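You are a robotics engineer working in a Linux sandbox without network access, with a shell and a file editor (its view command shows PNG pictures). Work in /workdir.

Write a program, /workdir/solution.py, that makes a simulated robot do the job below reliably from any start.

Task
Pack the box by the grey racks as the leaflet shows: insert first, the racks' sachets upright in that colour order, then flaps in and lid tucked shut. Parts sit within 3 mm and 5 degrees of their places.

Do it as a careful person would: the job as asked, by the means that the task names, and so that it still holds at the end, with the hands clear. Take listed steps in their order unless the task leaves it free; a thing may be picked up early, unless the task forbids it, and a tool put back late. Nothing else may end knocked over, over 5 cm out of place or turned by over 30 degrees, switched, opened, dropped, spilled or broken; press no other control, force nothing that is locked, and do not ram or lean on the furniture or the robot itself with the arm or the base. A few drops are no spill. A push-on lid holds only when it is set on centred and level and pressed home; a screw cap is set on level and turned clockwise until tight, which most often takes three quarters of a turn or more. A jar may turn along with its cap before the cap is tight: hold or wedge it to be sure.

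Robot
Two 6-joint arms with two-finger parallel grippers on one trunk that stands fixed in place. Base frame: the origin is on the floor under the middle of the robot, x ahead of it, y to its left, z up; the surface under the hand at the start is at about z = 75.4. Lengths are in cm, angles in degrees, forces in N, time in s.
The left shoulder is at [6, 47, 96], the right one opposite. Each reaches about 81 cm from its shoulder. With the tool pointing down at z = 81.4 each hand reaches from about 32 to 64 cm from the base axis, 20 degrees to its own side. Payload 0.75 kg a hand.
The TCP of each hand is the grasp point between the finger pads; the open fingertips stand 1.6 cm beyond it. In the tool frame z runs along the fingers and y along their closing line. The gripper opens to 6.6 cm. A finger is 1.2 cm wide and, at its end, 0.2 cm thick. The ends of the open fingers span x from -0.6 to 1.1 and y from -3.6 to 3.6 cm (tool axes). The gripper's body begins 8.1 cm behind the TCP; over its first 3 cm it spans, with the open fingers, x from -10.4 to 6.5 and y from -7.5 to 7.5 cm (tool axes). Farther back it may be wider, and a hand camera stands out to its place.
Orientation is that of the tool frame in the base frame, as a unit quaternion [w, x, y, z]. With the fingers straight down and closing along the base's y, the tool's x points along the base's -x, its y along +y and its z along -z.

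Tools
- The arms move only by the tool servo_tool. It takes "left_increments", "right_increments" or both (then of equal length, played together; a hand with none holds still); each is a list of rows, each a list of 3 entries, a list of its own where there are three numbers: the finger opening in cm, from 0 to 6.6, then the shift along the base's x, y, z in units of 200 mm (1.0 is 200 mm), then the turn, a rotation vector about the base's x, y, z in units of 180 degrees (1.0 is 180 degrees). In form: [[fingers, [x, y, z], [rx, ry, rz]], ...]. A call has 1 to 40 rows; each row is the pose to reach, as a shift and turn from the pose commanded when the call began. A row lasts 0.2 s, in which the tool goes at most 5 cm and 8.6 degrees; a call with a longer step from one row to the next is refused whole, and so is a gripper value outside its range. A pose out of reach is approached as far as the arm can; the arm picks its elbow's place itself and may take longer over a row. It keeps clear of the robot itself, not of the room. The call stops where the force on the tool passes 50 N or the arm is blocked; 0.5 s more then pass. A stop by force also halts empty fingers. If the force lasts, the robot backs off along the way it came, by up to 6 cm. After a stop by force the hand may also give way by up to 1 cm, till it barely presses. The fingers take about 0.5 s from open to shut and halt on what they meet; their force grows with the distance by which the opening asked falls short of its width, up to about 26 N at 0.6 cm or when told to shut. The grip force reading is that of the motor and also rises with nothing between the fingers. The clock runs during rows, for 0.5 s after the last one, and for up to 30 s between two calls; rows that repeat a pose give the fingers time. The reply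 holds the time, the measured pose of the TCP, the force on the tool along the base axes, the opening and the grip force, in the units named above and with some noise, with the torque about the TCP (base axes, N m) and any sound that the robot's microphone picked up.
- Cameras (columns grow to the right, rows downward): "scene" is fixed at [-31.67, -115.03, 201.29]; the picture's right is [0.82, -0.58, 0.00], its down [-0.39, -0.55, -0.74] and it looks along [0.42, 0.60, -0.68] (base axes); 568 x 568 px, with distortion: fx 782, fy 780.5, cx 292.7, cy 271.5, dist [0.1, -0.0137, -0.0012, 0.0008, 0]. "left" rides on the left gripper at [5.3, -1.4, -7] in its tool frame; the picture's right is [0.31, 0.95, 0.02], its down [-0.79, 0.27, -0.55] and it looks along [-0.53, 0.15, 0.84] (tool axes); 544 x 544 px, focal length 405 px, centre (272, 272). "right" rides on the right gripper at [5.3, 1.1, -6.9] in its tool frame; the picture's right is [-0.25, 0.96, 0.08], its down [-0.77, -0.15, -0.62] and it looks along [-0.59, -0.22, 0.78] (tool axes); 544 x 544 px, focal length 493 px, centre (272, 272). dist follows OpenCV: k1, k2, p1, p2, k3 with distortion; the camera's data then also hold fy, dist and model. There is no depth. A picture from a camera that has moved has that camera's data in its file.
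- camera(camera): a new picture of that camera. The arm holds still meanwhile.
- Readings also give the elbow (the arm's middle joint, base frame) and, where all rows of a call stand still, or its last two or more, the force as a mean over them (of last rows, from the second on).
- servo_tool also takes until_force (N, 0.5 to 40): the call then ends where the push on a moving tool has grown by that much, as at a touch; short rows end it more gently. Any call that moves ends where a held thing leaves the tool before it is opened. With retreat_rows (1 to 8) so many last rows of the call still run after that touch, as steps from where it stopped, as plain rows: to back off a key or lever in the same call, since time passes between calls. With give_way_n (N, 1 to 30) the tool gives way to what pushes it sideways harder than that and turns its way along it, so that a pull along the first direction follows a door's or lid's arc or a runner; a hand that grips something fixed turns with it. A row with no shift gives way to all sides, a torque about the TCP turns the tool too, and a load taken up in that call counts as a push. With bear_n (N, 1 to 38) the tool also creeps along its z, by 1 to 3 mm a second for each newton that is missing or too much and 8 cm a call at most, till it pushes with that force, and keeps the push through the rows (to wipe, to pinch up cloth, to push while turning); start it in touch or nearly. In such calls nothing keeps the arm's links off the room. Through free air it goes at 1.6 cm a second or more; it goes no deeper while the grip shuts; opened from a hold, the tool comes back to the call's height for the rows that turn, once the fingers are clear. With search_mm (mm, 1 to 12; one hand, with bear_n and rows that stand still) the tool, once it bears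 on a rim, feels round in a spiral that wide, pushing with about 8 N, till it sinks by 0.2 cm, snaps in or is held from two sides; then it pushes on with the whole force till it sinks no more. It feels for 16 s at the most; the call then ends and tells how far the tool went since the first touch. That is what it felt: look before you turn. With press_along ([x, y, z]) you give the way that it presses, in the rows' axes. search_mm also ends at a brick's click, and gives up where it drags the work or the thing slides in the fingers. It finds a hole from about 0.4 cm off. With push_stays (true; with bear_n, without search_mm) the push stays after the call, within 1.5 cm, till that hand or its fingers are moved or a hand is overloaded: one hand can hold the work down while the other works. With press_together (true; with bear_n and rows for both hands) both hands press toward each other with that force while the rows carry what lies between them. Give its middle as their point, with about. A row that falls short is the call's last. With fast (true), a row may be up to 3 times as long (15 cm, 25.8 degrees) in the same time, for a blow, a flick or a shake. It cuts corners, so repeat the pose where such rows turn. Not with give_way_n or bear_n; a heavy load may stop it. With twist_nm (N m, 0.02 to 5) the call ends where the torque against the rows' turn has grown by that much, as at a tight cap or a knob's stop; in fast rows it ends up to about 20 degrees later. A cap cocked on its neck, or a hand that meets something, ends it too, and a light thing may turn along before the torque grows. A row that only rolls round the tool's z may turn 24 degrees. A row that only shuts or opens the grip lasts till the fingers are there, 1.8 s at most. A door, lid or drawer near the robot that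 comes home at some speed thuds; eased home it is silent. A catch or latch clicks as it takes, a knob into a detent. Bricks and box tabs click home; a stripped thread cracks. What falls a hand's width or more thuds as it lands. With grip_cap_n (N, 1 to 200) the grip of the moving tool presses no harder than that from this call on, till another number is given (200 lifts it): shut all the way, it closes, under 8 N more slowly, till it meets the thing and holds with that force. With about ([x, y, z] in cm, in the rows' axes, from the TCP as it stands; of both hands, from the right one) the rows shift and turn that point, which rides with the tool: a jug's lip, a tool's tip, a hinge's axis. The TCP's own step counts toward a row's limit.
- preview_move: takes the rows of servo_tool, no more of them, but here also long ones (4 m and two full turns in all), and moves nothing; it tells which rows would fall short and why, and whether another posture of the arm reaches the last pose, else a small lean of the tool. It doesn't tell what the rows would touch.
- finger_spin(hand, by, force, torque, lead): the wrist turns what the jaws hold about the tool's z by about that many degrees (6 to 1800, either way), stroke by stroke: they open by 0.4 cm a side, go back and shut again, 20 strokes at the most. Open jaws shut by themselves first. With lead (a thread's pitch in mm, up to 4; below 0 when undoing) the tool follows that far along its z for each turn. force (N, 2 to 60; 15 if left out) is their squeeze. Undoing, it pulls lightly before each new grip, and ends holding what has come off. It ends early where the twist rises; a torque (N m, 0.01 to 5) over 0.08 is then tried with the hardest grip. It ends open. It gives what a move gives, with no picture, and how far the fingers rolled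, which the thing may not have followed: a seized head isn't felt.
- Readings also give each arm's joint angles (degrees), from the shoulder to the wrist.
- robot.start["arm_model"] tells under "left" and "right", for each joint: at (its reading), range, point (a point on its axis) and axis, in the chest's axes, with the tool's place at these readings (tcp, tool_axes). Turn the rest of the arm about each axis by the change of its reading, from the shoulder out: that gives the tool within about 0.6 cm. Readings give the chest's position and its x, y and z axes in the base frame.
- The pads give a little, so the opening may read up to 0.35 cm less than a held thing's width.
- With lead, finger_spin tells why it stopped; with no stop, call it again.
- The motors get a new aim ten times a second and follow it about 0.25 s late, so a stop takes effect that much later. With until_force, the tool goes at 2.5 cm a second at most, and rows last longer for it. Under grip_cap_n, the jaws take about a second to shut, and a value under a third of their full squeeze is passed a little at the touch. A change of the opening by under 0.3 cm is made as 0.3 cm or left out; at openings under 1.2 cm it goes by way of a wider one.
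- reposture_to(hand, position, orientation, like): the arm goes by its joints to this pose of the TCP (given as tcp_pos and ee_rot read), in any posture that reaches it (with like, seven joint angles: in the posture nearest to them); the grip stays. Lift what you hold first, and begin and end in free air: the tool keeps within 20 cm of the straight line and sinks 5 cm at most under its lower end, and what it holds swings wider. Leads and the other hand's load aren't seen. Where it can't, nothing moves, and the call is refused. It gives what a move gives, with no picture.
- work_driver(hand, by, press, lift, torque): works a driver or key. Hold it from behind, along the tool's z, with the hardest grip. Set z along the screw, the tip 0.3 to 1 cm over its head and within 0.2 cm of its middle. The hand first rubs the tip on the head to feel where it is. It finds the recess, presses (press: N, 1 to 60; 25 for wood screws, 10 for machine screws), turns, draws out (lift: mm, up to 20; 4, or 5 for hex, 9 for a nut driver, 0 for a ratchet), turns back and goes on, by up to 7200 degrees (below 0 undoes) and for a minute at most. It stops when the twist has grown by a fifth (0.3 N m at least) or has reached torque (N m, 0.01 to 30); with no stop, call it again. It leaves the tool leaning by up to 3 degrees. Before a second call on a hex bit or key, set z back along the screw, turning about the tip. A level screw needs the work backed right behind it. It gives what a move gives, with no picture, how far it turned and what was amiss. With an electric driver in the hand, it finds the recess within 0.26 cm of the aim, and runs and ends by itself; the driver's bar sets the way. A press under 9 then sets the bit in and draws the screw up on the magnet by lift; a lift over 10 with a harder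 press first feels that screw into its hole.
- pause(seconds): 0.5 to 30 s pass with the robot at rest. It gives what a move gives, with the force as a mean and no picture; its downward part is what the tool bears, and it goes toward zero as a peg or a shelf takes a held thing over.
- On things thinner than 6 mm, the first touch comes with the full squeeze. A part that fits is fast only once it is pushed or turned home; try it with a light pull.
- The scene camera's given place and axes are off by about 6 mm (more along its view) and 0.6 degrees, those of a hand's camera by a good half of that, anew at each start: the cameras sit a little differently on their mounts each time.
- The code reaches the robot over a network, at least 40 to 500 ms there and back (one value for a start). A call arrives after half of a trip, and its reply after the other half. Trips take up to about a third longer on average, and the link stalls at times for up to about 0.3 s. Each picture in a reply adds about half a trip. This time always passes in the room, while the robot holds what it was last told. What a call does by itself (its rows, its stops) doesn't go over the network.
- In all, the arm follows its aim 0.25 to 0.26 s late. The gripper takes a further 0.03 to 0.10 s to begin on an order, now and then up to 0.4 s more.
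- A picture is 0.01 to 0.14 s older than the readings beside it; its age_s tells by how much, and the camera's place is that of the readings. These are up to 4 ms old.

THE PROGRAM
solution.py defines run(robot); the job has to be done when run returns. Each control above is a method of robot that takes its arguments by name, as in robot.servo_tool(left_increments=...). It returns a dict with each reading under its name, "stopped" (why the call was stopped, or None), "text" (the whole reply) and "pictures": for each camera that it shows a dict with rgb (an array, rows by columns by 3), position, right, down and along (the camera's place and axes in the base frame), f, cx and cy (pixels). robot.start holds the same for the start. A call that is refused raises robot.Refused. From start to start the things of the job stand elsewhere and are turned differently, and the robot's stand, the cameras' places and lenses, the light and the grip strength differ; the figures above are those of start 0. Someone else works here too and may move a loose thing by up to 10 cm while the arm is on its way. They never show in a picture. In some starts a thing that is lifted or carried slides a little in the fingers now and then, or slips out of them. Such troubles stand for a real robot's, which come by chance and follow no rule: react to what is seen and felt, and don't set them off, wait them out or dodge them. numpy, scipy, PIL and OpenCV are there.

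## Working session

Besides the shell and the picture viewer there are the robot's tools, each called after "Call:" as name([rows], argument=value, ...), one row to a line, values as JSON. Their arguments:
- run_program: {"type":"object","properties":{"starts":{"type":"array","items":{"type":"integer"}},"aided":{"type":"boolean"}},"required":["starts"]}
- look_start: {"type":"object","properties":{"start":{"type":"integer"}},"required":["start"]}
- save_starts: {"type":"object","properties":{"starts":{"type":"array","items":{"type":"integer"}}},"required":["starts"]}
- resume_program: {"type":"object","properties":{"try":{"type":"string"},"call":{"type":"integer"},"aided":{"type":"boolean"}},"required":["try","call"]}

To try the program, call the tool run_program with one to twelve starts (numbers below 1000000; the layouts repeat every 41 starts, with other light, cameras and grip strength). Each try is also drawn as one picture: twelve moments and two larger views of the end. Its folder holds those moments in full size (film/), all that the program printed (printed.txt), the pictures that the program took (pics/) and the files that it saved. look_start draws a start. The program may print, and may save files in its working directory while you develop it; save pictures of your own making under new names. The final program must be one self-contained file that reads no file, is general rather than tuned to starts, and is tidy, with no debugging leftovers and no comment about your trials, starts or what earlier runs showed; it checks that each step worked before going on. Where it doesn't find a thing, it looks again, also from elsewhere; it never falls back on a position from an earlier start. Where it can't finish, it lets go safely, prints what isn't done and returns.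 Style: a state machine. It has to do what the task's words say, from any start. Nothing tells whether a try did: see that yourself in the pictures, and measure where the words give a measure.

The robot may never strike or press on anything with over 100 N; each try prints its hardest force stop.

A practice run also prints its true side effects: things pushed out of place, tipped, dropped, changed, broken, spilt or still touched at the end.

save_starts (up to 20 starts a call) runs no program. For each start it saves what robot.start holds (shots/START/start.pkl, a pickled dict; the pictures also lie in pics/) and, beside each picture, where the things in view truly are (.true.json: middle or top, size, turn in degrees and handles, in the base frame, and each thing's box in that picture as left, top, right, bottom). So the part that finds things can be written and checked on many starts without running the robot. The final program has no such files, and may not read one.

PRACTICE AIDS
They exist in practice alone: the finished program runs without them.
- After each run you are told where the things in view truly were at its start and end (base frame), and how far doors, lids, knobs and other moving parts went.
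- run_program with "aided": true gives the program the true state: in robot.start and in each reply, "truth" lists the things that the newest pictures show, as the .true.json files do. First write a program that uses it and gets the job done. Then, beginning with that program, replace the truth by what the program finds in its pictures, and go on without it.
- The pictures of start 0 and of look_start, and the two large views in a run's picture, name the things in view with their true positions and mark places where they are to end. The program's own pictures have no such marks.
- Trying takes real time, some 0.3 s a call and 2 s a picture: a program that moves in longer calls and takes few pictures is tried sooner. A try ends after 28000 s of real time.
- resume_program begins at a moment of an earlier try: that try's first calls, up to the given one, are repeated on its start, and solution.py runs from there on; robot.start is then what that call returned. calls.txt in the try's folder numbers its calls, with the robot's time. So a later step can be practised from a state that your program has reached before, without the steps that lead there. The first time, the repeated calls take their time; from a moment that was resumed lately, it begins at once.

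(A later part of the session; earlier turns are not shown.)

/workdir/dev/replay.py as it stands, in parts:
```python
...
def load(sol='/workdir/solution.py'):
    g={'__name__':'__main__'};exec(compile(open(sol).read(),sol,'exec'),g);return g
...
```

Call:
run_program(starts=[86,135,138,121], aided=true)

```text
start 86: the program ran to its end; ended at 500 s after 304 calls; force stops 0; side effects: none; picture: runs/056_start86/film.png
truly, at the start (base frame, cm): variety box middle [51.4, 3.2, 77.8], turned -66.0 degrees; slotted insert middle [61.7, 22.5, 75.9], turned -82.0 degrees; orange sachet middle [45.3, 19.4, 78.3]; orange sachet middle [46.3, -14.4, 78.3]; lemon sachet middle [49.4, 27.4, 78.3]; lemon sachet middle [48.7, -19.9, 78.3]; apple sachet middle [44.0, 16.7, 78.3]; apple sachet middle [49.9, -22.6, 78.3]; berry sachet middle [46.7, 22.0, 78.3]; berry sachet middle [45.1, -11.6, 78.3]; grape sachet middle [47.8, 24.9, 78.3]; grape sachet middle [47.5, -17.1, 78.3]; sachet rack middle [47.5, -17.1, 76.0], turned -67.0 degrees; variety box left dust flap middle [48.6, 10.0, 82.1], turned to 118.0 degrees (shut 0.0, open 150.0); variety box right dust flap middle [54.6, -3.4, 82.1], turned to 118.0 degrees (shut 0.0, open 150.0); variety box tuck flap middle [59.6, 6.9, 91.0], turned to 62.0 degrees (shut 10.0, open 80.0)
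truly, at the end (base frame, cm): variety box middle [45.6, 4.1, 77.8], turned -76.0 degrees; slotted insert middle [45.7, 4.2, 76.1], turned -76.0 degrees; orange sachet middle [44.4, 8.4, 79.9]; lemon sachet middle [45.9, 2.8, 77.8]; lemon sachet middle [45.1, 4.0, 78.6]; apple sachet middle [44.0, 16.7, 78.3]; apple sachet middle [49.9, -22.6, 78.3]; berry sachet middle [46.7, 22.0, 78.3]; berry sachet middle [45.1, -11.6, 78.3]; grape sachet middle [47.8, 24.9, 78.3]; grape sachet middle [47.5, -17.1, 78.3]; variety box lid middle [52.6, 5.8, 85.7], turned to 115.9 degrees (shut 0.0, open 115.0); variety box tuck flap middle [54.5, 6.3, 90.9], turned to 62.0 degrees (shut 10.0, open 80.0); variety box left dust flap middle [44.1, 11.3, 82.1], turned to 118.9 degrees (shut 0.0, open 150.0); variety box right dust flap middle [47.6, -2.9, 82.1], turned to 117.8 degrees (shut 0.0, open 150.0); sachet rack middle [47.5, -17.1, 76.0], turned -67.0 degrees
truly, parts that move: variety box left dust flap turns from 0 (shut) to 150 (open) degrees: 118 at the start, 118 to 119.2 on the way, 118.9 at the end; variety box right dust flap turns from 0 (shut) to 150 (open) degrees: 118 at the start, 116.7 to 120.9 on the way, 117.8 at the end; variety box tuck flap turns from 10 (shut) to 80 (open) degrees: 62 at the start, 62 to 62 on the way, 62 at the end; variety box lid turns from 0 (shut) to 115 (open) degrees: 115 at the start, 115 to 115.9 on the way, 115.9 at the end; rear open box tuck flap turns from 10 (shut) to 80 (open) degrees: 62 at the start, 62 to 62 on the way, 62 at the end
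retake_sachet: the fingers missed a orange sachet
Not done: 7 of 10 sachets aren't packed; the lid isn't tucked shut.

start 135: the program ran to its end; ended at 988 s after 539 calls; force stops 0; side effects: none; picture: runs/056_start135/film.png
truly, at the start (base frame, cm): variety box middle [50.3, 9.6, 78.5], turned -97.0 degrees; slotted insert middle [55.7, 30.1, 76.6], turned -70.0 degrees; orange sachet middle [40.5, 30.6, 78.9]; orange sachet middle [44.3, -12.6, 78.9]; lemon sachet middle [43.6, -3.3, 78.9]; lemon sachet middle [39.9, 27.7, 78.9]; apple sachet middle [41.6, 36.5, 78.9]; apple sachet middle [45.8, -0.7, 78.9]; berry sachet middle [45.2, -6.7, 78.9]; berry sachet middle [44.4, -9.6, 78.9]; grape sachet middle [42.2, 39.4, 78.9]; grape sachet middle [41.0, 33.6, 78.9]; variety box left dust flap middle [51.4, 16.8, 82.7], turned to 118.0 degrees (shut 0.0, open 150.0); sachet rack middle [41.0, 33.6, 76.7], turned -101.0 degrees; variety box tuck flap middle [59.2, 8.5, 91.6], turned to 62.0 degrees (shut 10.0, open 80.0); variety box lid middle [57.4, 8.8, 86.3], turned to 115.0 degrees (shut 0.0, open 115.0)
truly, at the end (base frame, cm): variety box middle [35.3, 7.9, 78.4], turned -73.0 degrees; slotted insert middle [35.3, 7.8, 76.8], turned -72.0 degrees; orange sachet middle [33.8, 13.3, 78.5]; orange sachet middle [34.1, 12.0, 78.5]; lemon sachet middle [34.8, 9.6, 78.5]; lemon sachet middle [34.3, 10.9, 78.5]; apple sachet middle [35.5, 8.4, 78.5]; apple sachet middle [35.4, 7.0, 78.3]; berry sachet middle [35.8, 6.0, 78.5]; berry sachet middle [35.9, 4.9, 78.5]; grape sachet middle [36.6, 4.0, 78.4]; grape sachet middle [36.7, 2.8, 78.3]; variety box tuck flap middle [30.7, 6.5, 80.8], turned to 10.1 degrees (shut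 10.0, open 80.0); sachet rack middle [41.0, 33.6, 76.7], turned -101.0 degrees; variety box lid middle [35.3, 7.9, 81.8], turned to -0.0 degrees (shut 0.0, open 115.0); sachet rack middle [45.2, -6.7, 76.7], turned -99.0 degrees
truly, parts that move: variety box left dust flap turns from 0 (shut) to 150 (open) degrees: 118 at the start, -0 to 118 on the way, 0.9 at the end; variety box tuck flap turns from 10 (shut) to 80 (open) degrees: 62 at the start, -8.6 to 66.6 on the way, 10.1 at the end; variety box lid turns from 0 (shut) to 115 (open) degrees: 115 at the start, -0 to 115.9 on the way, -0 at the end; variety box right dust flap turns from 0 (shut) to 150 (open) degrees: 118 at the start, -0 to 150 on the way, 0.9 at the end
check_lid: the box has moved
The box is packed and shut.

start 138: the program ran to its end; ended at 289 s after 159 calls; force stops 1, the hardest at 50 N; side effects: none; picture: runs/056_start138/film.png
truly, at the start (base frame, cm): variety box middle [49.1, -6.8, 78.9], turned -112.0 degrees; slotted insert middle [54.3, 10.8, 77.0], turned -83.0 degrees; orange sachet middle [42.7, -30.5, 79.3]; orange sachet middle [39.1, 11.9, 79.3]; lemon sachet middle [42.8, 3.4, 79.3]; lemon sachet middle [42.3, -33.5, 79.3]; apple sachet middle [40.4, 9.1, 79.3]; apple sachet middle [41.4, -39.6, 79.3]; berry sachet middle [41.7, 6.3, 79.3]; berry sachet middle [37.8, 14.6, 79.3]; grape sachet middle [44.1, -26.0, 79.3]; grape sachet middle [42.4, -36.6, 79.3]; variety box right dust flap middle [46.5, -13.8, 83.3], turned to 118.0 degrees (shut 0.0, open 150.0); variety box tuck flap middle [57.6, -10.2, 92.4], turned to 62.0 degrees (shut 10.0, open 80.0); variety box lid middle [55.9, -9.5, 86.9], turned to 115.0 degrees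 (shut 0.0, open 115.0); variety box left dust flap middle [52.1, 0.1, 83.3], turned to 118.0 degrees (shut 0.0, open 150.0)
truly, at the end (base frame, cm): variety box middle [39.4, -1.3, 78.9], turned -96.0 degrees; slotted insert middle [54.2, 11.1, 77.0], turned -86.0 degrees; orange sachet middle [42.7, -30.5, 79.3]; lemon sachet middle [42.3, -33.5, 79.3]; apple sachet middle [41.4, -39.6, 79.3]; grape sachet middle [44.1, -26.0, 79.3]; grape sachet middle [42.4, -36.6, 79.3]; variety box left dust flap middle [40.5, 6.1, 83.2], turned to 122.5 degrees (shut 0.0, open 150.0); marker cap middle [64.3, 10.2, 76.5], turned 15.0 degrees; marker pen middle [65.9, 4.8, 76.6], turned 15.0 degrees; variety box lid middle [39.5, -1.4, 82.4], turned to 1.1 degrees (shut 0.0, open 115.0); packing slip middle [75.4, 11.1, 75.6], turned 89.0 degrees; variety box right dust flap middle [38.9, -8.9, 83.2], turned to 123.2 degrees (shut 0.0, open 150.0); packing slip middle [75.0, -6.0, 75.6], turned 100.0 degrees; sachet rack middle [42.3, -33.5, 77.0], turned -98.0 degrees; leaflet middle [60.7, -40.8, 91.5], turned -86.0 degrees
truly, parts that move: variety box right dust flap turns from 0 (shut) to 150 (open) degrees: 118 at the start, 118 to 140.7 on the way, 123.2 at the end; variety box tuck flap turns from 10 (shut) to 80 (open) degrees: 62 at the start, 60.3 to 80 on the way, 60.3 at the end; variety box lid turns from 0 (shut) to 115 (open) degrees: 115 at the start, 0.1 to 146.5 on the way, 1.1 at the end; variety box left dust flap turns from 0 (shut) to 150 (open) degrees: 118 at the start, 118 to 137.7 on the way, 122.5 at the end
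set_insert: the left hand was stopped: stopped in row 7 (left hand): the force on the tool passed its limit at 50 N (the readings are from after the stop); the commanded pose is now the measured one
place_box: the box can't be seen
place_box: the box can't be seen
place_box: the box can't be seen
place_box: the box can't be seen
place_box: the box can't be seen
Not done: the insert isn't in the box; 10 of 10 sachets aren't packed; the lid isn't tucked shut.

start 121: the program ran to its end; ended at 920 s after 496 calls; force stops 0; side effects: none; picture: runs/056_start121/film.png
truly, at the start (base frame, cm): variety box middle [43.9, 11.1, 77.4], turned -92.0 degrees; slotted insert middle [50.3, 31.1, 75.4], turned -80.0 degrees; orange sachet middle [37.5, 26.4, 77.9]; orange sachet middle [35.5, -10.9, 77.9]; lemon sachet middle [36.6, 29.6, 77.9]; lemon sachet middle [35.9, -7.7, 77.9]; apple sachet middle [36.1, 32.7, 77.9]; apple sachet middle [36.7, -1.4, 77.9]; berry sachet middle [38.5, 23.4, 77.9]; berry sachet middle [34.2, 35.6, 77.9]; grape sachet middle [35.2, -14.0, 77.9]; grape sachet middle [36.3, -4.5, 77.9]; variety box right dust flap middle [43.9, 3.3, 82.0], turned to 118.0 degrees (shut 0.0, open 150.0); variety box tuck flap middle [53.4, 10.8, 91.5], turned to 62.0 degrees (shut 10.0, open 80.0); variety box lid middle [51.5, 10.8, 85.8], turned to 115.0 degrees (shut 0.0, open 115.0); sachet rack middle [35.9, -7.7, 75.5], turned -97.0 degrees
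truly, at the end (base frame, cm): variety box middle [36.8, 10.7, 77.4], turned -66.0 degrees; slotted insert middle [36.8, 10.6, 75.6], turned -66.0 degrees; orange sachet middle [34.6, 16.2, 77.5]; orange sachet middle [35.1, 14.8, 77.5]; lemon sachet middle [35.7, 13.8, 77.5]; lemon sachet middle [36.0, 12.3, 77.5]; apple sachet middle [36.7, 11.4, 77.5]; apple sachet middle [37.1, 10.1, 77.5]; berry sachet middle [38.3, 7.7, 77.5]; berry sachet middle [37.8, 9.0, 77.5]; grape sachet middle [39.1, 5.2, 77.5]; grape sachet middle [38.6, 6.5, 77.5]; sachet rack middle [36.6, 29.6, 75.5], turned -81.0 degrees; sachet rack middle [35.9, -7.7, 75.5], turned -97.0 degrees; variety box left dust flap middle [34.7, 16.2, 80.9], turned to 0.9 degrees (shut 0.0, open 150.0); leaflet middle [53.5, -20.8, 89.6], turned -89.0 degrees
truly, parts that move: variety box right dust flap turns from 0 (shut) to 150 (open) degrees: 118 at the start, -0 to 118 on the way, 0.9 at the end; variety box tuck flap turns from 10 (shut) to 80 (open) degrees: 62 at the start, -8.4 to 73.6 on the way, 9.9 at the end; variety box lid turns from 0 (shut) to 115 (open) degrees: 115 at the start, -0 to 115.6 on the way, -0 at the end; variety box left dust flap turns from 0 (shut) to 150 (open) degrees: 118 at the start, -0 to 118.3 on the way, 0.9 at the end
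The box is packed and shut.
```

```bash
cd /workdir && for s in 86 135 138 121; do cp solution.py runs/056_start$s/; done; awk '/== take_sachet 0/{f=1} f' runs/056_start86/notes.txt | grep -v -E "measure|ribs" | head -64 | cut -c1-128
```

```text
[83 138s] == take_sachet 0 left
[85 142s]   sight 0.88 [-0.   -0.08  0.   -0.    0.    0.  ]
[87 144s]   sight 0.51 [ 0.   -0.08 -0.    0.    0.   -1.  ]
[90 149s]   settle l 0 [-0.03  0.03 -0.02]
[91 151s]   pitch 20 width 0.20
[93 154s] == aim_sachet 0 left
[97 161s]   settle l 0 [-0.03  0.04  0.22]
[98 161s]   held 0.58 0.83 [ 0.05  0.   -0.14 -0.56 -0.08  4.18]
[98 161s]   HANG [ 0.   -0.03  0.13] bot [-0.15] top [ 0.04 -0.02 -0.35]
[100 163s]   held 0.82 0.86 [ 0.04  0.05 -0.02 -0.06 -0.21 -0.03]
[100 163s]   HANG [-0.04 -0.11  0.17] bot [-0.22] top [-0.03 -0.09 -0.43]
[100 163s] == set_sachet 0 left
[102 167s]   settle l 0 [-0.12  0.09 -0.04]
[102 167s]   HANG [-0.04 -0.08  0.16] bot [-0.18] top [ 0.07 -0.08 -0.33]
[103 168s]   settle l 0 [ 0.08  0.05 -0.04]
[103 168s]   TRACE low ctl [ 0.09 -0.19  0.36] roll 3 true [ 0.03 -0.07  3.71 -3.49] prev [0 0] [47.4, 3.6, 77.8] -80.00 0
[103 168s] == release_sachet 0 left
[106 172s]   TRACE test ctl [ 0.25 -0.4   2.21] roll 3 true [-0.06 -0.05  3.21 -5.11] prev [0 0] [47.4, 3.6, 77.8] -80.00 0
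[107 173s] == check_sachet 0 left
[111 179s]   TOP 0 [-0.16 -0.28] q [0.53 0.63 0.31] true [-0.06 -0.05  3.21 -5.11] ins [-0.01 -0.05]
[111 179s] == take_sachet 1 right
[114 186s]   sight 0.70 [ 0.08 -0.08  0.   -0.    0.    1.  ]
[116 188s]   sight 0.58 [ 0.  0.  0. -0.  0. -0.]
[119 195s]   settle r 0 [-0.11 -0.02 -0.15]
[120 197s]   pitch 45 width 0.28
[122 200s] == aim_sachet 1 right
[126 207s]   settle r 0 [-0.1   0.15 -0.16]
[127 207s]   held 0.60 0.81 [ 0.12 -0.01 -0.18  3.54 -0.18  5.2 ]
[127 207s]   HANG [-0.04  0.03  0.05] bot [0.12 0.21] top [ 0.07 -0.18]
[129 210s]   held 0.75 0.79 [-0.09  0.09  0.03 -0.29  0.24 -0.33]
[129 210s]   HANG [ 0.   -0.09  0.  ] bot [-0.02  0.12] top [-0.09 -0.28]
[129 210s] == set_sachet 1 right
[131 213s]   settle r 0 [0.01 0.14 0.38]
[132 215s]   settle r 1 [ 0.1   0.03 -0.07]
[132 215s]   HANG [-0.01 -0.2   0.1 ] bot [-0.04  0.12] top [-0.27]
[133 216s]   settle r 0 [-0.02 -0.22  0.08]
[134 218s]   settle r 1 [ 0.12  0.03 -0.29]
[135 219s]   settle r 2 [-0.11 -0.27 -0.24]
[136 221s]   settle r 3 [0.17 0.01 0.33]
[137 223s]   settle r 4 [-0.05 -0.26 -0.22]
[138 224s]   settle r 5 [0.35 0.32 0.85]
[139 226s]   settle r 6 [ 0.04 -0.36 -0.43]
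[140 227s]   settle r 7 [-0.27  0.32  0.31]
[140 227s]   TRACE low ctl [-0.23  0.11  1.01] roll -1 true [-0.38  0.19  4.71   nan] prev [0.14 7.15] [47.5, 3.5, 77.8] -81.00 
[140 227s] == release_sachet 1 right
[143 232s]   TRACE test ctl [-0.26  0.23  2.53] roll -1 true [] prev [-0.73   nan] [47.5, 3.5, 77.8] -81.00 0
[144 233s] == check_sachet 1 right
[148 239s]   TOP 1 [-0.   -1.67] q [0.26 0.21 0.12] true [nan nan nan nan] ins [0.04 0.02]
[148 239s] == retake_sachet 1 right
[151 246s]   settle r 0 [-0.11 -0.25 -0.13]
[152 247s]   settle r 1 [-0.04 -0.33  0.29]
[153 249s]   settle r 2 [-0.04  0.05 -0.35]
[154 250s]   settle r 0 [ 0.15 -0.01  0.17]
[155 252s]   settle r 1 [-0.04  0.09  0.02]
[156 253s]   pitch 40 width 0.05
[157 255s] TROUBLE the fingers missed a orange sachet
[157 255s] == recover 1 right
[163 269s] == place_box 1 right
[163 269s] == check_sachet 1 right
[167 278s]   TOP 1 [-0.12  0.53] q [0.18 0.17 0.3 ] true [nan nan nan nan] ins [0.09 0.03]
[167 278s] == take_sachet 2 left
[170 286s]   sight 0.93 [-0.08 -0.    0.   -0.   -0.    1.  ]
[172 289s]   sight 0.59 [ 0.   -0.08  0.   -0.   -0.   -1.  ]
[175 293s]   settle l 0 [-0.    0.04  0.14]
```

```bash
cd /workdir && python3 - <<'E'
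import pickle,numpy as np,glob
np.set_printoptions(precision=2,suppress=True,linewidth=200)
L=pickle.load(open('runs/056_start86/log.pkl','rb'))
for i in range(130,141):
    n,k,r=L[i];R=k['right_increments']
    print(i,len(R),np.array(R[-1][1])*20,np.array(R[-1][2])*180,r['right_joint angles'],r['right_tcp_pos'],r['right_wrist_force'])
E
cat > dev/an29.py <<'E'
import re,glob,pickle,sys,numpy as np
np.set_printoptions(precision=2,suppress=True,linewidth=200)
R=[]
for d in sorted(glob.glob('/workdir/runs/'+sys.argv[1])):
    try: L=pickle.load(open(d+'/log.pkl','rb'))
    except: continue
    st=''
    for l in open(d+'/notes.txt'):
        if '==' in l: st=l
        m=re.match(r'\[(\d+) .*settle (.) (\d) \[(.*)\]',l)
        if m and 'set_sachet' in st:
            h={'l':'left','r':'right'}[m[2]];q=L[int(m[1])][2][h+'_joint angles'];R.append([int(m[3]),q[3],q[5]]+[float(x) for x in m[4].split()])
R=np.array(R)
for lo,hi in ((0,45),(45,55),(55,65),(65,80),(80,180)):
    for nm,s in (('first',R[:,0]==0),('hop',R[:,0]>0)):
        A=R[s&(R[:,1]>=lo)&(R[:,1]<hi)]
        if len(A): print('elbow',lo,hi,nm,len(A),'mean',A[:,3:].mean(0),'std',A[:,3:].std(0))
E
python3 dev/an29.py '05[3-6]*'
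```

```text
130 7 [-0.08 -0.53 -4.27] [-4.15 -0.14 -4.31] [63.9, 61.4, 0.0, 39.6, -41.3, 60.7, 73.2] [45.27, 6.94, 84.7] [5.7, 11.1, 2.8]
131 3 [ 0.39  0.28 -0.97] [ 0.78 -0.12 -0.44] [63.9, 63.3, 0.0, 37.8, -41.4, 60.4, 73.3] [45.44, 7.27, 83.67] [-3.9, -5.7, 4.0]
132 5 [-0.1  -0.39 -0.79] [-0.64  0.52 -0.43] [63.7, 64.3, 0.0, 36.6, -41.0, 61.1, 73.3] [45.52, 7.17, 83.23] [1.1, 5.5, 4.5]
133 3 [-0.09 -0.17 -2.32] [ 0.13 -0.06  0.06] [63.7, 64.9, 0.0, 39.7, -42.6, 58.2, 76.3] [45.42, 6.87, 80.97] [3.4, 7.9, 4.6]
134 5 [ 0.07  0.18 -0.09] [0.06 0.04 0.01] [63.7, 66.8, 0.0, 36.6, -41.8, 59.4, 75.4] [45.54, 7.13, 80.61] [-5.1, -10.3, 5.9]
135 5 [-0.04 -0.09  0.29] [ 0.06 -0.23  0.34] [63.7, 64.7, 0.0, 40.8, -42.8, 57.4, 76.8] [45.33, 6.8, 80.66] [-2.1, -3.3, 2.5]
136 5 [0.17 0.25 0.22] [-0.03 -0.06 -0.18] [63.7, 65.7, 0.0, 37.9, -42.4, 58.8, 75.7] [45.6, 7.11, 81.23] [3.7, 9.1, 4.6]
137 5 [-0.11 -0.09 -0.32] [-0.13  0.31  0.  ] [63.7, 65.5, 0.0, 38.9, -42.1, 58.7, 75.8] [45.38, 6.81, 80.68] [-8.5, -15.6, 4.7]
138 5 [-0.04  0.34  0.21] [ 0.41 -0.35  0.31] [63.7, 65.6, 0.0, 37.2, -42.4, 58.5, 75.1] [45.77, 7.44, 81.76] [4.5, 9.5, 5.0]
139 4 [-0.35 -0.37 -0.85] [-0.64  0.72 -0.5 ] [63.6, 65.5, 0.0, 39.6, -42.7, 58.2, 76.8] [45.49, 6.73, 80.46] [5.4, 10.0, 4.6]
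140 6 [-0.05  0.38  0.43] [ 0.14 -0.05  0.5 ] [64.1, 66.0, 0.0, 37.2, -41.9, 59.5, 75.5] [45.14, 7.42, 81.21] [3.7, 7.5, 5.6]
elbow 0 45 first 15 mean [-0.02 -0.02  0.21] std [0.09 0.11 0.43]
elbow 0 45 hop 20 mean [0.04 0.03 0.06] std [0.15 0.18 0.4 ]
elbow 45 55 first 48 mean [-0.04 -0.01  0.03] std [0.09 0.12 0.22]
elbow 45 55 hop 50 mean [ 0.01 -0.02 -0.03] std [0.13 0.13 0.25]
elbow 55 65 first 37 mean [-0.05  0.02  0.03] std [0.08 0.09 0.11]
elbow 55 65 hop 16 mean [-0.04 -0.06 -0.06] std [0.17 0.11 0.17]
elbow 65 80 first 68 mean [-0.01  0.    0.03] std [0.07 0.09 0.16]
elbow 65 80 hop 50 mean [0.04 0.   0.09] std [0.15 0.12 0.21]
elbow 80 180 first 59 mean [-0.02  0.03  0.03] std [0.07 0.09 0.07]
elbow 80 180 hop 22 mean [-0.   -0.03 -0.01] std [0.09 0.09 0.09]
```

```bash
cd /workdir && cat > dev/an30.py <<'E'
import re,glob,sys,numpy as np
np.set_printoptions(precision=2,suppress=True,linewidth=200)
R=[];num=lambda s:[float(x) for x in s.split()]
for d in sorted(glob.glob('/workdir/runs/'+sys.argv[1])):
    low=None
    try: f=open(d+'/notes.txt')
    except: continue
    for l in f:
        m=re.search(r'pitch (\d+) width',l)
        if m: p=int(m[1])
        m=re.search(r'TRACE low ctl \[(.*?)\]',l)
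        if m: low=num(m[1])
        m=re.search(r'TOP (\d) \[(.*?)\].*true \[(.*?)\]',l)
        if m and low and int(m[1])<9: R.append([p]+low+num(m[2])+num(m[3]));low=None
R=np.array(R)
for lo,hi in ((-1,-.38),(-.38,-.3),(-.3,-.2),(-.2,-.12),(-.12,0),(0,1)):
    A=R[(R[:,2]>=lo)&(R[:,2]<hi)]
    if len(A): print('ctl y',lo,hi,len(A),'across',np.percentile(A[:,5],[0,20,50,80,100]),'true y',np.nanpercentile(A[:,7],[0,50,100]),'lean',np.nanpercentile(abs(A[:,9]),[10,50,90]))
for p in range(20,60,5):
    A=R[R[:,0]==p]
    if len(A): print('pitch',p,len(A),'z',A[:,3].mean().round(2),'true x',np.nanpercentile(A[:,6],[0,50,100]),'y',np.nanpercentile(A[:,7],[0,50,100]),'lean',np.nanpercentile(abs(A[:,9]),[10,50,90]),np.isnan(A[:,6]).sum())
E
python3 dev/an30.py '0[45]*' 2>/dev/null; grep -h SACHETS runs/056_start1{21,35}/notes.txt | cut -c1-400 | sed -n '1p;$p'; sed -n 51,59p dev/rec.py
```

```text
[425 743s]   SACHETS 0(0.11 0.09 nan) 1(0.01 0.01 -5) 2(0.09 0.08 nan) 3(-0.14 -0.05 -5) 4(0.11 0.15 nan) 5(-0.07 0.12 nan) 6(0.19 0.10 nan) 7(0.13 0.11 2) 8(-0.01 0.17 4) 9(-0.11 0.09 1) ins [-0.04 -0.09  1.62]
[537 982s]   SACHETS 0(0.14 0.16 8) 1(0.05 0.06 nan) 2(-0.08 0.18 9) 3(0.02 0.02 nan) 4(0.34 -0.10 -8) 5(-0.17 -0.18 nan) 6(-0.08 -0.02 nan) 7(-0.30 0.13 9) 8(0.10 0.30 11) 9(-0.15 0.35 nan) ins [-0.03 -0.1   1.61]
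def _true_sachets():
    B, k, b = _true_box(); out = {}; iy = apply(inv(B), _last('insert')['centre'])[1]
    for t in true_things('sachet'):
        c = apply(inv(B), t['corners']); m = apply(inv(B), t['centre']); i = int(round(4.5 - m[1] / RIB_PITCH / k))
        if 0 <= i < 10 and abs(m[0]) < 2 and m[2] >= out.get(i, [0] * 3)[2]:
            out[i] = m[0], m[1] - iy - (4.5 - i) * RIB_PITCH * k, m[2], np.degrees(np.arctan(np.linalg.lstsq(np.c_[c[:, [2, 0]], np.ones(4)], c[:, 1], rcond=None)[0][0])) if np.abs(c[:, 2] - m[2]).min() > 2.3 else np.nan
    return out
def sachets(job):
    if _true_box(): note('  SACHETS', ' '.join('%d(%.2f %.2f %.0f)' % (i, s[0], s[1], s[3]) for i, s in sorted(_true_sachets().items())), 'ins', apply(inv(_true_box()[0]), _last('insert')['centre']))
```

```bash
cd /workdir && python3 dev/an30.py '05[3-6]*'; awk '/== check_flaps/{f=1} f' runs/056_start135/notes.txt | grep -E "==|SACHETS|TROUBLE|TIGHT|STOP| lid|flaps" | cut -c1-260 | head -24
```

```text
ctl y -0.38 -0.3 10 across [-0.36 -0.36 -0.28 -0.26  0.65] true y [-0.17 -0.13 -0.01] lean [5.58 6.7  7.98]
ctl y -0.3 -0.2 31 across [-0.6  -0.32 -0.28 -0.2  -0.06] true y [-0.18 -0.09  0.04] lean [4.75 6.43 7.49]
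ctl y -0.2 -0.12 18 across [-0.36 -0.29 -0.21 -0.15  0.02] true y [-0.15 -0.08  0.01] lean [4.15 5.24 6.68]
ctl y 0 1 1 across [-1.67 -1.67 -1.67 -1.67 -1.67] true y [nan nan nan] lean [nan nan nan]
pitch 20 35 z 0.17 true x [-0.21  0.    0.33] y [-0.15 -0.08  0.01] lean [4.42 5.7  6.73] 2
pitch 25 7 z 0.09 true x [-0.15 -0.05  0.1 ] y [-0.17 -0.13 -0.07] lean [5.72 6.47 7.37] 0
pitch 30 3 z 0.1 true x [-0.05 -0.05  0.23] y [-0.17 -0.15  0.04] lean [5.42 6.15 6.88] 0
pitch 35 2 z 0.04 true x [-0.2  -0.07  0.07] y [-0.15 -0.1  -0.06] lean [4.56 6.05 7.55] 0
pitch 40 6 z 0.34 true x [-0.21 -0.06  0.13] y [-0.18 -0.16 -0.12] lean [6.64 7.61 8.03] 0
pitch 45 5 z 0.35 true x [-0.4  -0.19  0.11] y [-0.16 -0.1  -0.04] lean [4.37 6.61 7.9 ] 1
pitch 50 1 z 0.79 true x [0.06 0.06 0.06] y [-0.12 -0.12 -0.12] lean [5.24 5.24 5.24] 0
pitch 55 1 z 0.78 true x [0.02 0.02 0.02] y [-0.07 -0.07 -0.07] lean [5.39 5.39 5.39] 0
[384 643s] == check_flaps
[387 651s]   SACHETS 0(0.09 0.02 5) 1(-0.08 -0.07 nan) 2(-0.17 0.02 nan) 3(-0.14 -0.14 nan) 4(0.26 -0.12 -7) 5(-0.25 -0.30 nan) 6(-0.12 -0.18 -5) 7(0.01 -0.06 nan) 8(0.04 0.10 7) 9(-0.40 0.11 7) ins [-0.13 -0.06  1.61]
[387 651s] == fold_flaps
[392 673s]   TELL l [-1.96  5.6   6.96] lid 115.90 b 38.00 w 0.00 G 23.20 lean 15 [41.2, 11.5, 78.4] -70.00 0 thud, thud flaps -0.00 -0.00
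[392 673s]   TELL r [-2.2  -6.28  7.06] lid 115.90 b 38.00 w 0.00 G 23.90 lean -122 [41.2, 11.5, 78.4] -70.00 0 thud, thud flaps -0.00 -0.00
[393 676s]   TELL l [-2.25  9.34 13.04] lid 115.90 b 38.00 w 0.00 G 23.20 lean 15 [41.3, 11.5, 78.4] -70.00 0  flaps 41.20 -0.00
[394 678s]   TELL r [-2.41 -9.14 13.21] lid 115.90 b 38.00 w 0.00 G 23.00 lean -123 [41.3, 11.5, 78.4] -70.00 0  flaps 41.20 35.60
[394 678s] == check_flaps
[397 686s]   SACHETS 0(0.09 0.02 5) 1(-0.04 0.02 nan) 2(-0.17 0.02 5) 3(-0.14 -0.14 nan) 4(0.26 -0.12 -7) 5(-0.25 -0.30 nan) 6(-0.09 -0.08 -5) 7(0.01 -0.06 nan) 8(0.04 0.10 6) 9(-0.31 0.08 7) ins [-0.13 -0.06  1.61]
[398 686s]   flaps [0.13 0.12]
[398 686s] == lower_lid
[402 703s]   TELL r [-2.34 -6.18  7.06] lid 115.90 b 38.00 w 0.00 G 0.20 lean -123 [41.3, 11.5, 78.4] -70.00 0 thud flaps 41.20 -0.00
[403 708s]   TELL l [-0.59  5.9   8.91] lid 76.20 b 38.00 w 6.60 G 0.10 lean 28 [41.3, 11.5, 78.4] -70.00 0  flaps 41.20 -0.00
[404 710s]   TELL l [-0.58  5.73  7.21] lid 72.50 b 38.00 w 6.60 G 0.00 lean 28 [41.3, 11.5, 78.4] -70.00 0  flaps 7.40 -0.00
[405 712s]   TELL l [-0.5   5.67  7.26] lid 63.80 b 38.00 w 5.71 G 0.00 lean 34 [41.3, 11.5, 78.4] -70.00 0  flaps 9.00 -0.00
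[406 713s]   TELL l [-0.6   5.65  7.27] lid 56.00 b 38.00 w 5.13 G 0.10 lean 37 [41.3, 11.5, 78.4] -70.00 0  flaps 7.20 -0.00
[407 714s]   TELL l [-0.22  5.65  7.33] lid 44.80 b 34.80 w 4.01 G 2.00 lean 36 [41.2, 11.5, 78.4] -70.00 0  flaps 12.60 -0.00
[408 716s]   TELL l [-0.14  5.58  7.18] lid 44.60 b 33.40 w 4.05 G 2.00 lean 37 [41.2, 11.5, 78.4] -70.00 0  flaps 2.20 -0.00
[409 722s]   TELL r [-1.18 -4.46 12.51] lid 36.30 b 39.10 w 0.00 G 0.10 lean -123 [41.2, 11.5, 78.4] -69.00 0 thud flaps -0.00 13.60
[410 724s]   TELL l [-0.27  9.71  8.55] lid 36.20 b 39.10 w 3.98 G 0.00 lean 36 [41.2, 11.6, 78.4] -69.00 0  flaps 13.50 13.50
[411 727s]   TELL l [-0.32 16.67 14.56] lid 36.10 b 39.10 w 3.98 G 0.10 lean 5 [41.2, 11.6, 78.4] -69.00 0  flaps 13.50 13.50
[412 729s]   TELL r [-1.36 -4.8   7.91] lid 5.30 b 39.10 w 0.00 G 0.10 lean -124 [41.2, 11.6, 78.4] -69.00 0  flaps 2.50 2.50
[413 732s]   TELL r [-1.15 -4.73 13.94] lid 30.80 b 39.10 w 0.00 G 0.10 lean -125 [41.2, 11.6, 78.4] -69.00 0  flaps 11.20 11.20
[413 732s] == check_lid
numpy/lib/_nanfunctions_impl.py:1406: RuntimeWarning: All-NaN slice encountered
  return _nanquantile_unchecked(
```

```bash
cd /workdir && grep -E "TOP" runs/056_start135/notes.txt | cut -c1-112;  awk -F'[[ ]' '$2>=413' runs/056_start135/notes.txt | grep -E "==|TROUBLE|TIGHT|STOP|   lid|TELL|UNDER" | sed -E 's/ w [0-9.]+ G [0-9.]+//; s/\.([0-9])0\b/.\1/g; s/ +/ /g; s/ [0-9]+s\]/]/' | cut -c1-150 | head -48
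```

```text
[112 185s]   TOP 0 [ 0.14 -0.06] q [0.55 0.44 0.27] true [ 0.15 -0.08  3.21 -0.  ] ins [0. 0.]
[141 232s]   TOP 1 [ 0.08 -0.24] q [0.74 0.6  0.33] true [ 0.02 -0.07  3.21 -5.39] ins [ 0.1  -0.04]
[171 282s]   TOP 2 [-0.02 -0.1 ] q [0.65 0.63 0.25] true [ 0.02 -0.01  3.21   nan] ins [ 0.01 -0.03]
[204 336s]   TOP 3 [ 0.   -0.18] q [0.65 0.53 0.56] true [-0.14 -0.1   3.21 -3.81] ins [ 0.11 -0.06]
[234 390s]   TOP 4 [-0.02 -0.26] q [0.46 0.56 0.14] true [ 0.04 -0.11  3.21 -5.4 ] ins [-0.01 -0.05]
[267 448s]   TOP 5 [-0.02 -0.5 ] q [0.51 0.46 0.39] true [-0.21 -0.17  3.21   nan] ins [ 0.11 -0.13]
[295 494s]   TOP 6 [-0.   -0.44] q [0.45 0.26 0.03] true [-0.03 -0.18  3.31 -7.89] ins [ 0.16 -0.12]
[325 543s]   TOP 7 [-0.   -0.36] q [0.7 0.  0. ] true [-0.03 -0.15  3.31 -7.61] ins [ 0.15 -0.12]
[356 598s]   TOP 8 [ 0.   -0.14] q [0.08 0.38 0.14] true [-0.03 -0.09  3.31   nan] ins [ 0.13 -0.17]
[384 643s]   TOP 9 [-0.    0.57] q [0.13 0.19 0.11] true [-0.4   0.11  3.31  7.43] ins [ 0.12 -0.27]
[413] TELL r [-1.15 -4.73 13.94] lid 30.8 b 39.1 lean -125 [41.2, 11.6, 78.4] -69.0 0 flaps 11.2 11.2
[413] == check_lid
[418] lid 30 0.74 out 0.78
[418] == tuck_lid
[424] TELL l [ 6.29 -3.36 5.9 ] lid 31.0 b 39.1 lean 0 [40.7, 11.5, 78.4] -71.0 0 flaps 11.3 11.3
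[425] TELL r [-7.13 -3.11 8.99] lid 15.1 b 39.1 lean 6 [40.6, 11.5, 78.4] -71.0 0 flaps 5.6 5.6
[426] UNDER [0.65 0.93 0.93 0.93 0.93 0.93 0.93 0.93 0.75 0.89] [-0.55 0.43 -0.15 0. 0. -1.12] far [-8.44 -2.73 0.19] angle [ 0.71 15.45 0.1 ]
[428] TELL r [-6.1 -2.13 8.55] lid 14.2 b 39.1 lean 6 [40.6, 11.5, 78.4] -71.0 0 flaps 5.3 5.3
[429] TELL r [-4.86 -2.23 7.8 ] lid 14.6 b 78.3 lean 12 [40.8, 11.7, 78.4] -72.0 0 flaps 5.4 5.4
[430] TELL l [ 6.28 -3.36 5.91] lid 14.6 b 78.6 lean 0 [40.8, 11.7, 78.4] -72.0 0 flaps 5.4 5.4
[431] TELL r [-3.96 -2.19 7.99] lid 17.1 b 106.1 lean 12 [40.7, 11.5, 78.4] -70.0 0 thud flaps 6.2 6.2
[432] TELL r [-3.92 -2.21 8.05] lid 17.0 b 107.9 lean 8 [40.7, 11.5, 78.4] -70.0 0 flaps 6.2 6.2
[433] TELL r [-3.95 -2.2 7.73] lid 12.6 b 108.6 lean 7 [40.7, 11.5, 78.4] -70.0 0 flaps 4.8 4.8
[434] TELL r [-3.96 -2.23 7.54] lid 11.5 b 107.6 lean 7 [40.7, 11.6, 78.5] -70.0 1 flaps 4.4 4.4
[435] TELL r [-3.94 -2.28 7.43] lid 10.9 b 107.3 lean 8 [40.7, 11.6, 78.5] -70.0 0 flaps 4.2 4.2
[436] TELL r [-3.89 -2.3 7.23] lid 9.0 b 107.2 lean 8 [40.8, 11.7, 78.6] -70.0 2 flaps 3.6 3.6
[437] TELL r [-3.85 -2.28 7.14] lid 8.0 b 107.0 lean 7 [40.9, 11.8, 78.7] -70.0 3 flaps 3.3 3.3
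[438] TELL r [-3.99 -2.24 7.93] lid 13.4 b 106.9 lean 5 [40.8, 11.7, 78.4] -70.0 0 flaps 5.0 5.0
[439] TELL r [-5.22 -2.16 11.17] lid 27.5 b 39.4 lean 4 [39.1, 9.9, 78.4] -71.0 0 thud flaps 9.9 9.9
[440] TELL l [10.7 7.51 11.09] lid 27.7 b 39.4 lean -0 [39.1, 9.9, 78.4] -71.0 0 flaps 10.0 10.0
[440] == check_lid
[443] TROUBLE the box has moved
[443] == recover
[449] == check_lid
[454] lid 27 0.75 out 0.79
[454] == tuck_lid
[461] TELL l [ 6.43 -3.3 5.79] lid 27.9 b 39.4 lean 0 [38.6, 9.8, 78.4] -72.0 0 flaps 10.1 10.1
[462] TELL r [-7.11 -2.77 9.02] lid 15.6 b 39.4 lean 6 [38.6, 9.8, 78.4] -72.0 0 flaps 5.7 5.7
[463] UNDER [0.66 0.67 0.93 0.93 0.93 0.93 0.93 0.93 0.91 0.76] [-0.38 0.27 0.08 0. 0. -1.47] far [-8.37 -2.51 0.14] angle [ 0.38 14.54 0.05]
[465] TELL r [-6.01 -2.08 8.7 ] lid 15.5 b 39.4 lean 6 [38.6, 9.8, 78.4] -72.0 0 flaps 5.7 5.7
[466] TELL r [-4.75 -2.1 8.09] lid 17.0 b 81.2 lean 11 [38.7, 9.9, 78.4] -72.0 0 flaps 6.2 6.2
[467] TELL l [ 6.35 -3.32 5.79] lid 17.0 b 81.2 lean 0 [38.7, 9.9, 78.4] -72.0 0 flaps 6.2 6.2
[468] TELL r [-4.05 -2.15 8.2 ] lid 18.8 b 102.2 lean 12 [38.7, 9.9, 78.4] -72.0 0 thud flaps 6.8 6.8
[469] TELL r [-3.85 -2.15 8.35] lid 19.8 b 107.3 lean 12 [38.7, 9.9, 78.4] -72.0 0 flaps 7.1 7.1
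[470] TELL r [-3.91 -2.21 8.23] lid 18.9 b 105.2 lean 8 [38.7, 9.8, 78.4] -72.0 0 flaps 6.8 6.8
[471] TELL r [-3.97 -2.25 7.51] lid 11.2 b 106.9 lean 7 [38.7, 9.9, 78.5] -72.0 1 flaps 4.4 4.4
[472] TELL r [-3.93 -2.14 7.46] lid 10.7 b 106.8 lean 7 [38.7, 9.9, 78.5] -71.0 1 flaps 4.2 4.2
[473] TELL r [-4.05 -2.2 7.97] lid 13.7 b 106.2 lean 5 [38.7, 9.9, 78.4] -71.0 0 flaps 5.1 5.1
[474] TELL r [-5.5 -2.27 12.57] lid 27.8 b 41.0 lean 5 [37.3, 8.9, 78.4] -71.0 0 thud flaps 10.0 10.0
[475] TELL l [10.33 6.64 10.98] lid 27.8 b 41.0 lean 0 [37.3, 8.9, 78.4] -71.0 0 flaps 10.0 10.0
[475] == check_lid
[480] lid 27 0.74 out 0.79
[480] == tuck_lid
[486] TELL l [ 6.34 -3.23 5.8 ] lid 28.0 b 41.0 lean 0 [36.9, 8.8, 78.4] -73.0 0 flaps 10.1 10.1
[487] TELL r [-7.21 -2.79 9.01] lid 15.6 b 41.0 lean 6 [36.9, 8.8, 78.4] -73.0 0 flaps 5.7 5.7
[488] UNDER [0.68 0.47 0.93 0.93 0.93 0.93 0.93 0.93 0.93 0.47] [-0.34 0.29 0.06 0. 0. -1.17] far [-8.45 -2.51 0.15] angle [ 0.43 14.44 0.05]
[490] TELL r [-5.95 -2.18 8.77] lid 16.5 b 41.0 lean 6 [36.9, 8.8, 78.4] -73.0 0 flaps 6.1 6.0
[491] TELL r [-4.64 -2.23 8.11] lid 17.3 b 85.2 lean 12 [37.0, 8.9, 78.4] -73.0 0 flaps 6.3 6.3
```

```bash
cd /workdir && sed -n 74,77p dev/rec.py | cut -c1-420; for r in 056_start121 055_start82 054_start90; do echo $r $(grep -h "measure box" runs/$r/notes.txt | tail -1 | awk '{print $NF}') $(grep -c "== tuck_lid" runs/$r/notes.txt); awk '/UNDER/{f=1} /== check_lid/{f=0} f' runs/$r/notes.txt | grep "TELL r" | sed -E 's/ w [0-9.]+ G [0-9.]+//; s/\.([0-9])0\b/.\1/g; s/ +/ /g; s/ [0-9]+s\]/]/; s/TELL r//; s/flaps.*//' | head -9; done;  grep -h "measure box" runs/056_start135/notes.txt | tail -1 | awk '{print $NF}'; awk -F'[[ ]' '$2>=505' runs/056_start135/notes.txt | grep -E "TELL r" | sed -E 's/ w [0-9.]+ G [0-9.]+//;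 s/\.([0-9])0\b/.\1/g; s/ +/ /g; s/ [0-9]+s\]/]/; s/TELL r//; s/flaps.*//' | head -9
```

```text
def tell(job, hand):
    if not _true_box(): return
    B, k, b = _true_box(); w = job.rig.arms[hand].width / 2; now = lambda n: (_last(n) or {}).get('now')
    note('  TELL', hand[0], apply(inv(B) @ job.world.hand(hand), [.76, -SIDE[hand] * w, 1.6]) / k, 'lid', now('lid'), 'b', 100 - now('tuck flap'), 'w', 2 * w, 'G', _REC.log[-1][2][hand + '_grip_force'], 'lean %.0f' % np.degrees(SIDE[hand] * np.arctan2(*(inv(B) @ job.world.hand(hand))[[2, 0], 1] * [1, SIDE[hand]])), b['centre'], b['yaw'], b['tilt'], _REC.log[-1][2].get('heard') or '', 'flaps', now('left dust flap'), n
056_start121 1.031 1
[466]  [-6.99 -1.03 8.25] lid 11.2 b 39.1 lean 6 [37.1, 11.1, 77.4] -65.0 0 
[467]  [-5.82 -0.99 7.88] lid 13.8 b 59.3 lean 12 [37.4, 11.4, 77.4] -66.0 0 
[469]  [-4.32 -1.12 7.76] lid 16.5 b 108.4 lean 12 [37.2, 11.1, 77.4] -65.0 0 thud 
[470]  [-4.39 -0.96 7.82] lid 16.9 b 106.3 lean 12 [37.2, 11.0, 77.4] -64.0 0 
[471]  [-4.4 -0.96 7.86] lid 17.1 b 105.8 lean 12 [37.2, 11.0, 77.4] -64.0 0 
[472]  [-4.53 -0.94 7.91] lid 17.3 b 102.0 lean 12 [37.2, 11.0, 77.4] -64.0 0 
[473]  [-4.52 -1.07 8.21] lid 18.5 b 99.7 lean 9 [37.1, 11.0, 77.4] -65.0 0 
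[474]  [-4.73 -1.09 7.24] lid 6.8 b 95.0 lean 7 [37.1, 11.0, 77.4] -65.0 0 
[475]  [-4.73 -1.09 7.23] lid 6.3 b 94.7 lean 7 [37.1, 11.0, 77.4] -65.0 0 
055_start82 1.003 1
[534]  [-6.93 -1.34 8.28] lid 13.2 b 36.6 lean 6 [48.0, 7.8, 78.7] -91.0 0 
[535]  [-5.51 -1.53 7.57] lid 14.2 b 78.8 lean 12 [48.1, 7.9, 78.7] -91.0 0 
[537]  [-4.9 -1.55 7.51] lid 15.0 b 98.1 lean 12 [48.2, 8.0, 78.7] -92.0 0 thud 
[538]  [-4.39 -1.56 8.43] lid 20.7 b 109.9 lean 12 [48.2, 8.1, 78.7] -93.0 0 
[539]  [-4.72 -1.57 7.44] lid 14.7 b 103.3 lean 12 [48.2, 7.9, 78.7] -91.0 0 
[540]  [-4.71 -1.54 7.64] lid 15.8 b 102.4 lean 12 [48.2, 7.9, 78.7] -91.0 0 
[541]  [-4.96 -1.49 7.66] lid 13.5 b 96.4 lean 8 [48.2, 7.9, 78.7] -91.0 0 
[542]  [-4.87 -1.44 7.39] lid 10.7 b 97.1 lean 8 [48.2, 7.9, 78.7] -91.0 0 
[543]  [-4.93 -1.52 7.13] lid 7.7 b 95.4 lean 7 [48.3, 8.0, 78.7] -92.0 0 
054_start90 1.008 1
[422]  [-6.38 1.45 8.32] lid 12.1 b 36.8 lean 6 [41.2, -0.4, 78.6] -93.0 0 
[423]  [-4.64 1.7 8.28] lid 19.3 b 84.8 lean 12 [41.3, -0.4, 78.6] -93.0 0 
[425]  [-4.25 1.58 8.24] lid 20.3 b 95.2 lean 12 [41.3, -0.4, 78.6] -93.0 0 thud 
[426]  [-4.39 1.6 7.86] lid 13.0 b 96.6 lean 8 [41.3, -0.4, 78.6] -93.0 0 
[427]  [-4.41 1.63 7.6 ] lid 10.2 b 94.2 lean 7 [41.3, -0.4, 78.6] -93.0 0 
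[428]  [-4.38 1.62 7.57] lid 10.2 b 94.5 lean 7 [41.3, -0.4, 78.6] -93.0 0 
[429]  [-4.36 1.62 7.53] lid 10.2 b 94.9 lean 7 [41.3, -0.4, 78.6] -93.0 0 
[430]  [-4.39 1.64 7.53] lid 10.2 b 95.4 lean 7 [41.4, -0.4, 78.6] -93.0 0 
[431]  [-4.54 1.35 6.89] lid 0.3 b 90.5 lean 3 [41.4, -0.4, 78.6] -93.0 0 thud 
0.966
[512]  [-7.46 -2.6 9.03] lid 16.0 b 38.7 lean 6 [35.4, 8.1, 78.4] -73.0 0 
[516]  [-6.07 -2.28 8.54] lid 15.0 b 38.7 lean 6 [35.3, 8.1, 78.4] -73.0 0 
[517]  [-4.67 -2.28 8.42] lid 21.3 b 76.8 lean 12 [35.4, 8.2, 78.4] -74.0 0 
[519]  [-4.05 -2.23 8.31] lid 22.1 b 96.7 lean 12 [35.4, 8.2, 78.4] -73.0 0 thud 
[520]  [-4.01 -2.28 8.3 ] lid 19.6 b 104.6 lean 8 [35.4, 8.2, 78.4] -73.0 0 
[521]  [-4.14 -2.27 7.35] lid 9.1 b 101.9 lean 7 [35.4, 8.2, 78.5] -73.0 1 
[522]  [-4.28 -2.25 7.59] lid 8.1 b 95.4 lean 4 [35.3, 8.0, 78.4] -73.0 0 
[523]  [-6.97 -2.4 12.97] lid 8.0 b 95.1 lean 6 [35.2, 7.8, 78.4] -73.0 0 
[531]  [-3.61 -2.29 7.1 ] lid -0.0 b 89.9 lean 0 [35.3, 7.9, 78.4] -73.0 0 thud, thud 
```

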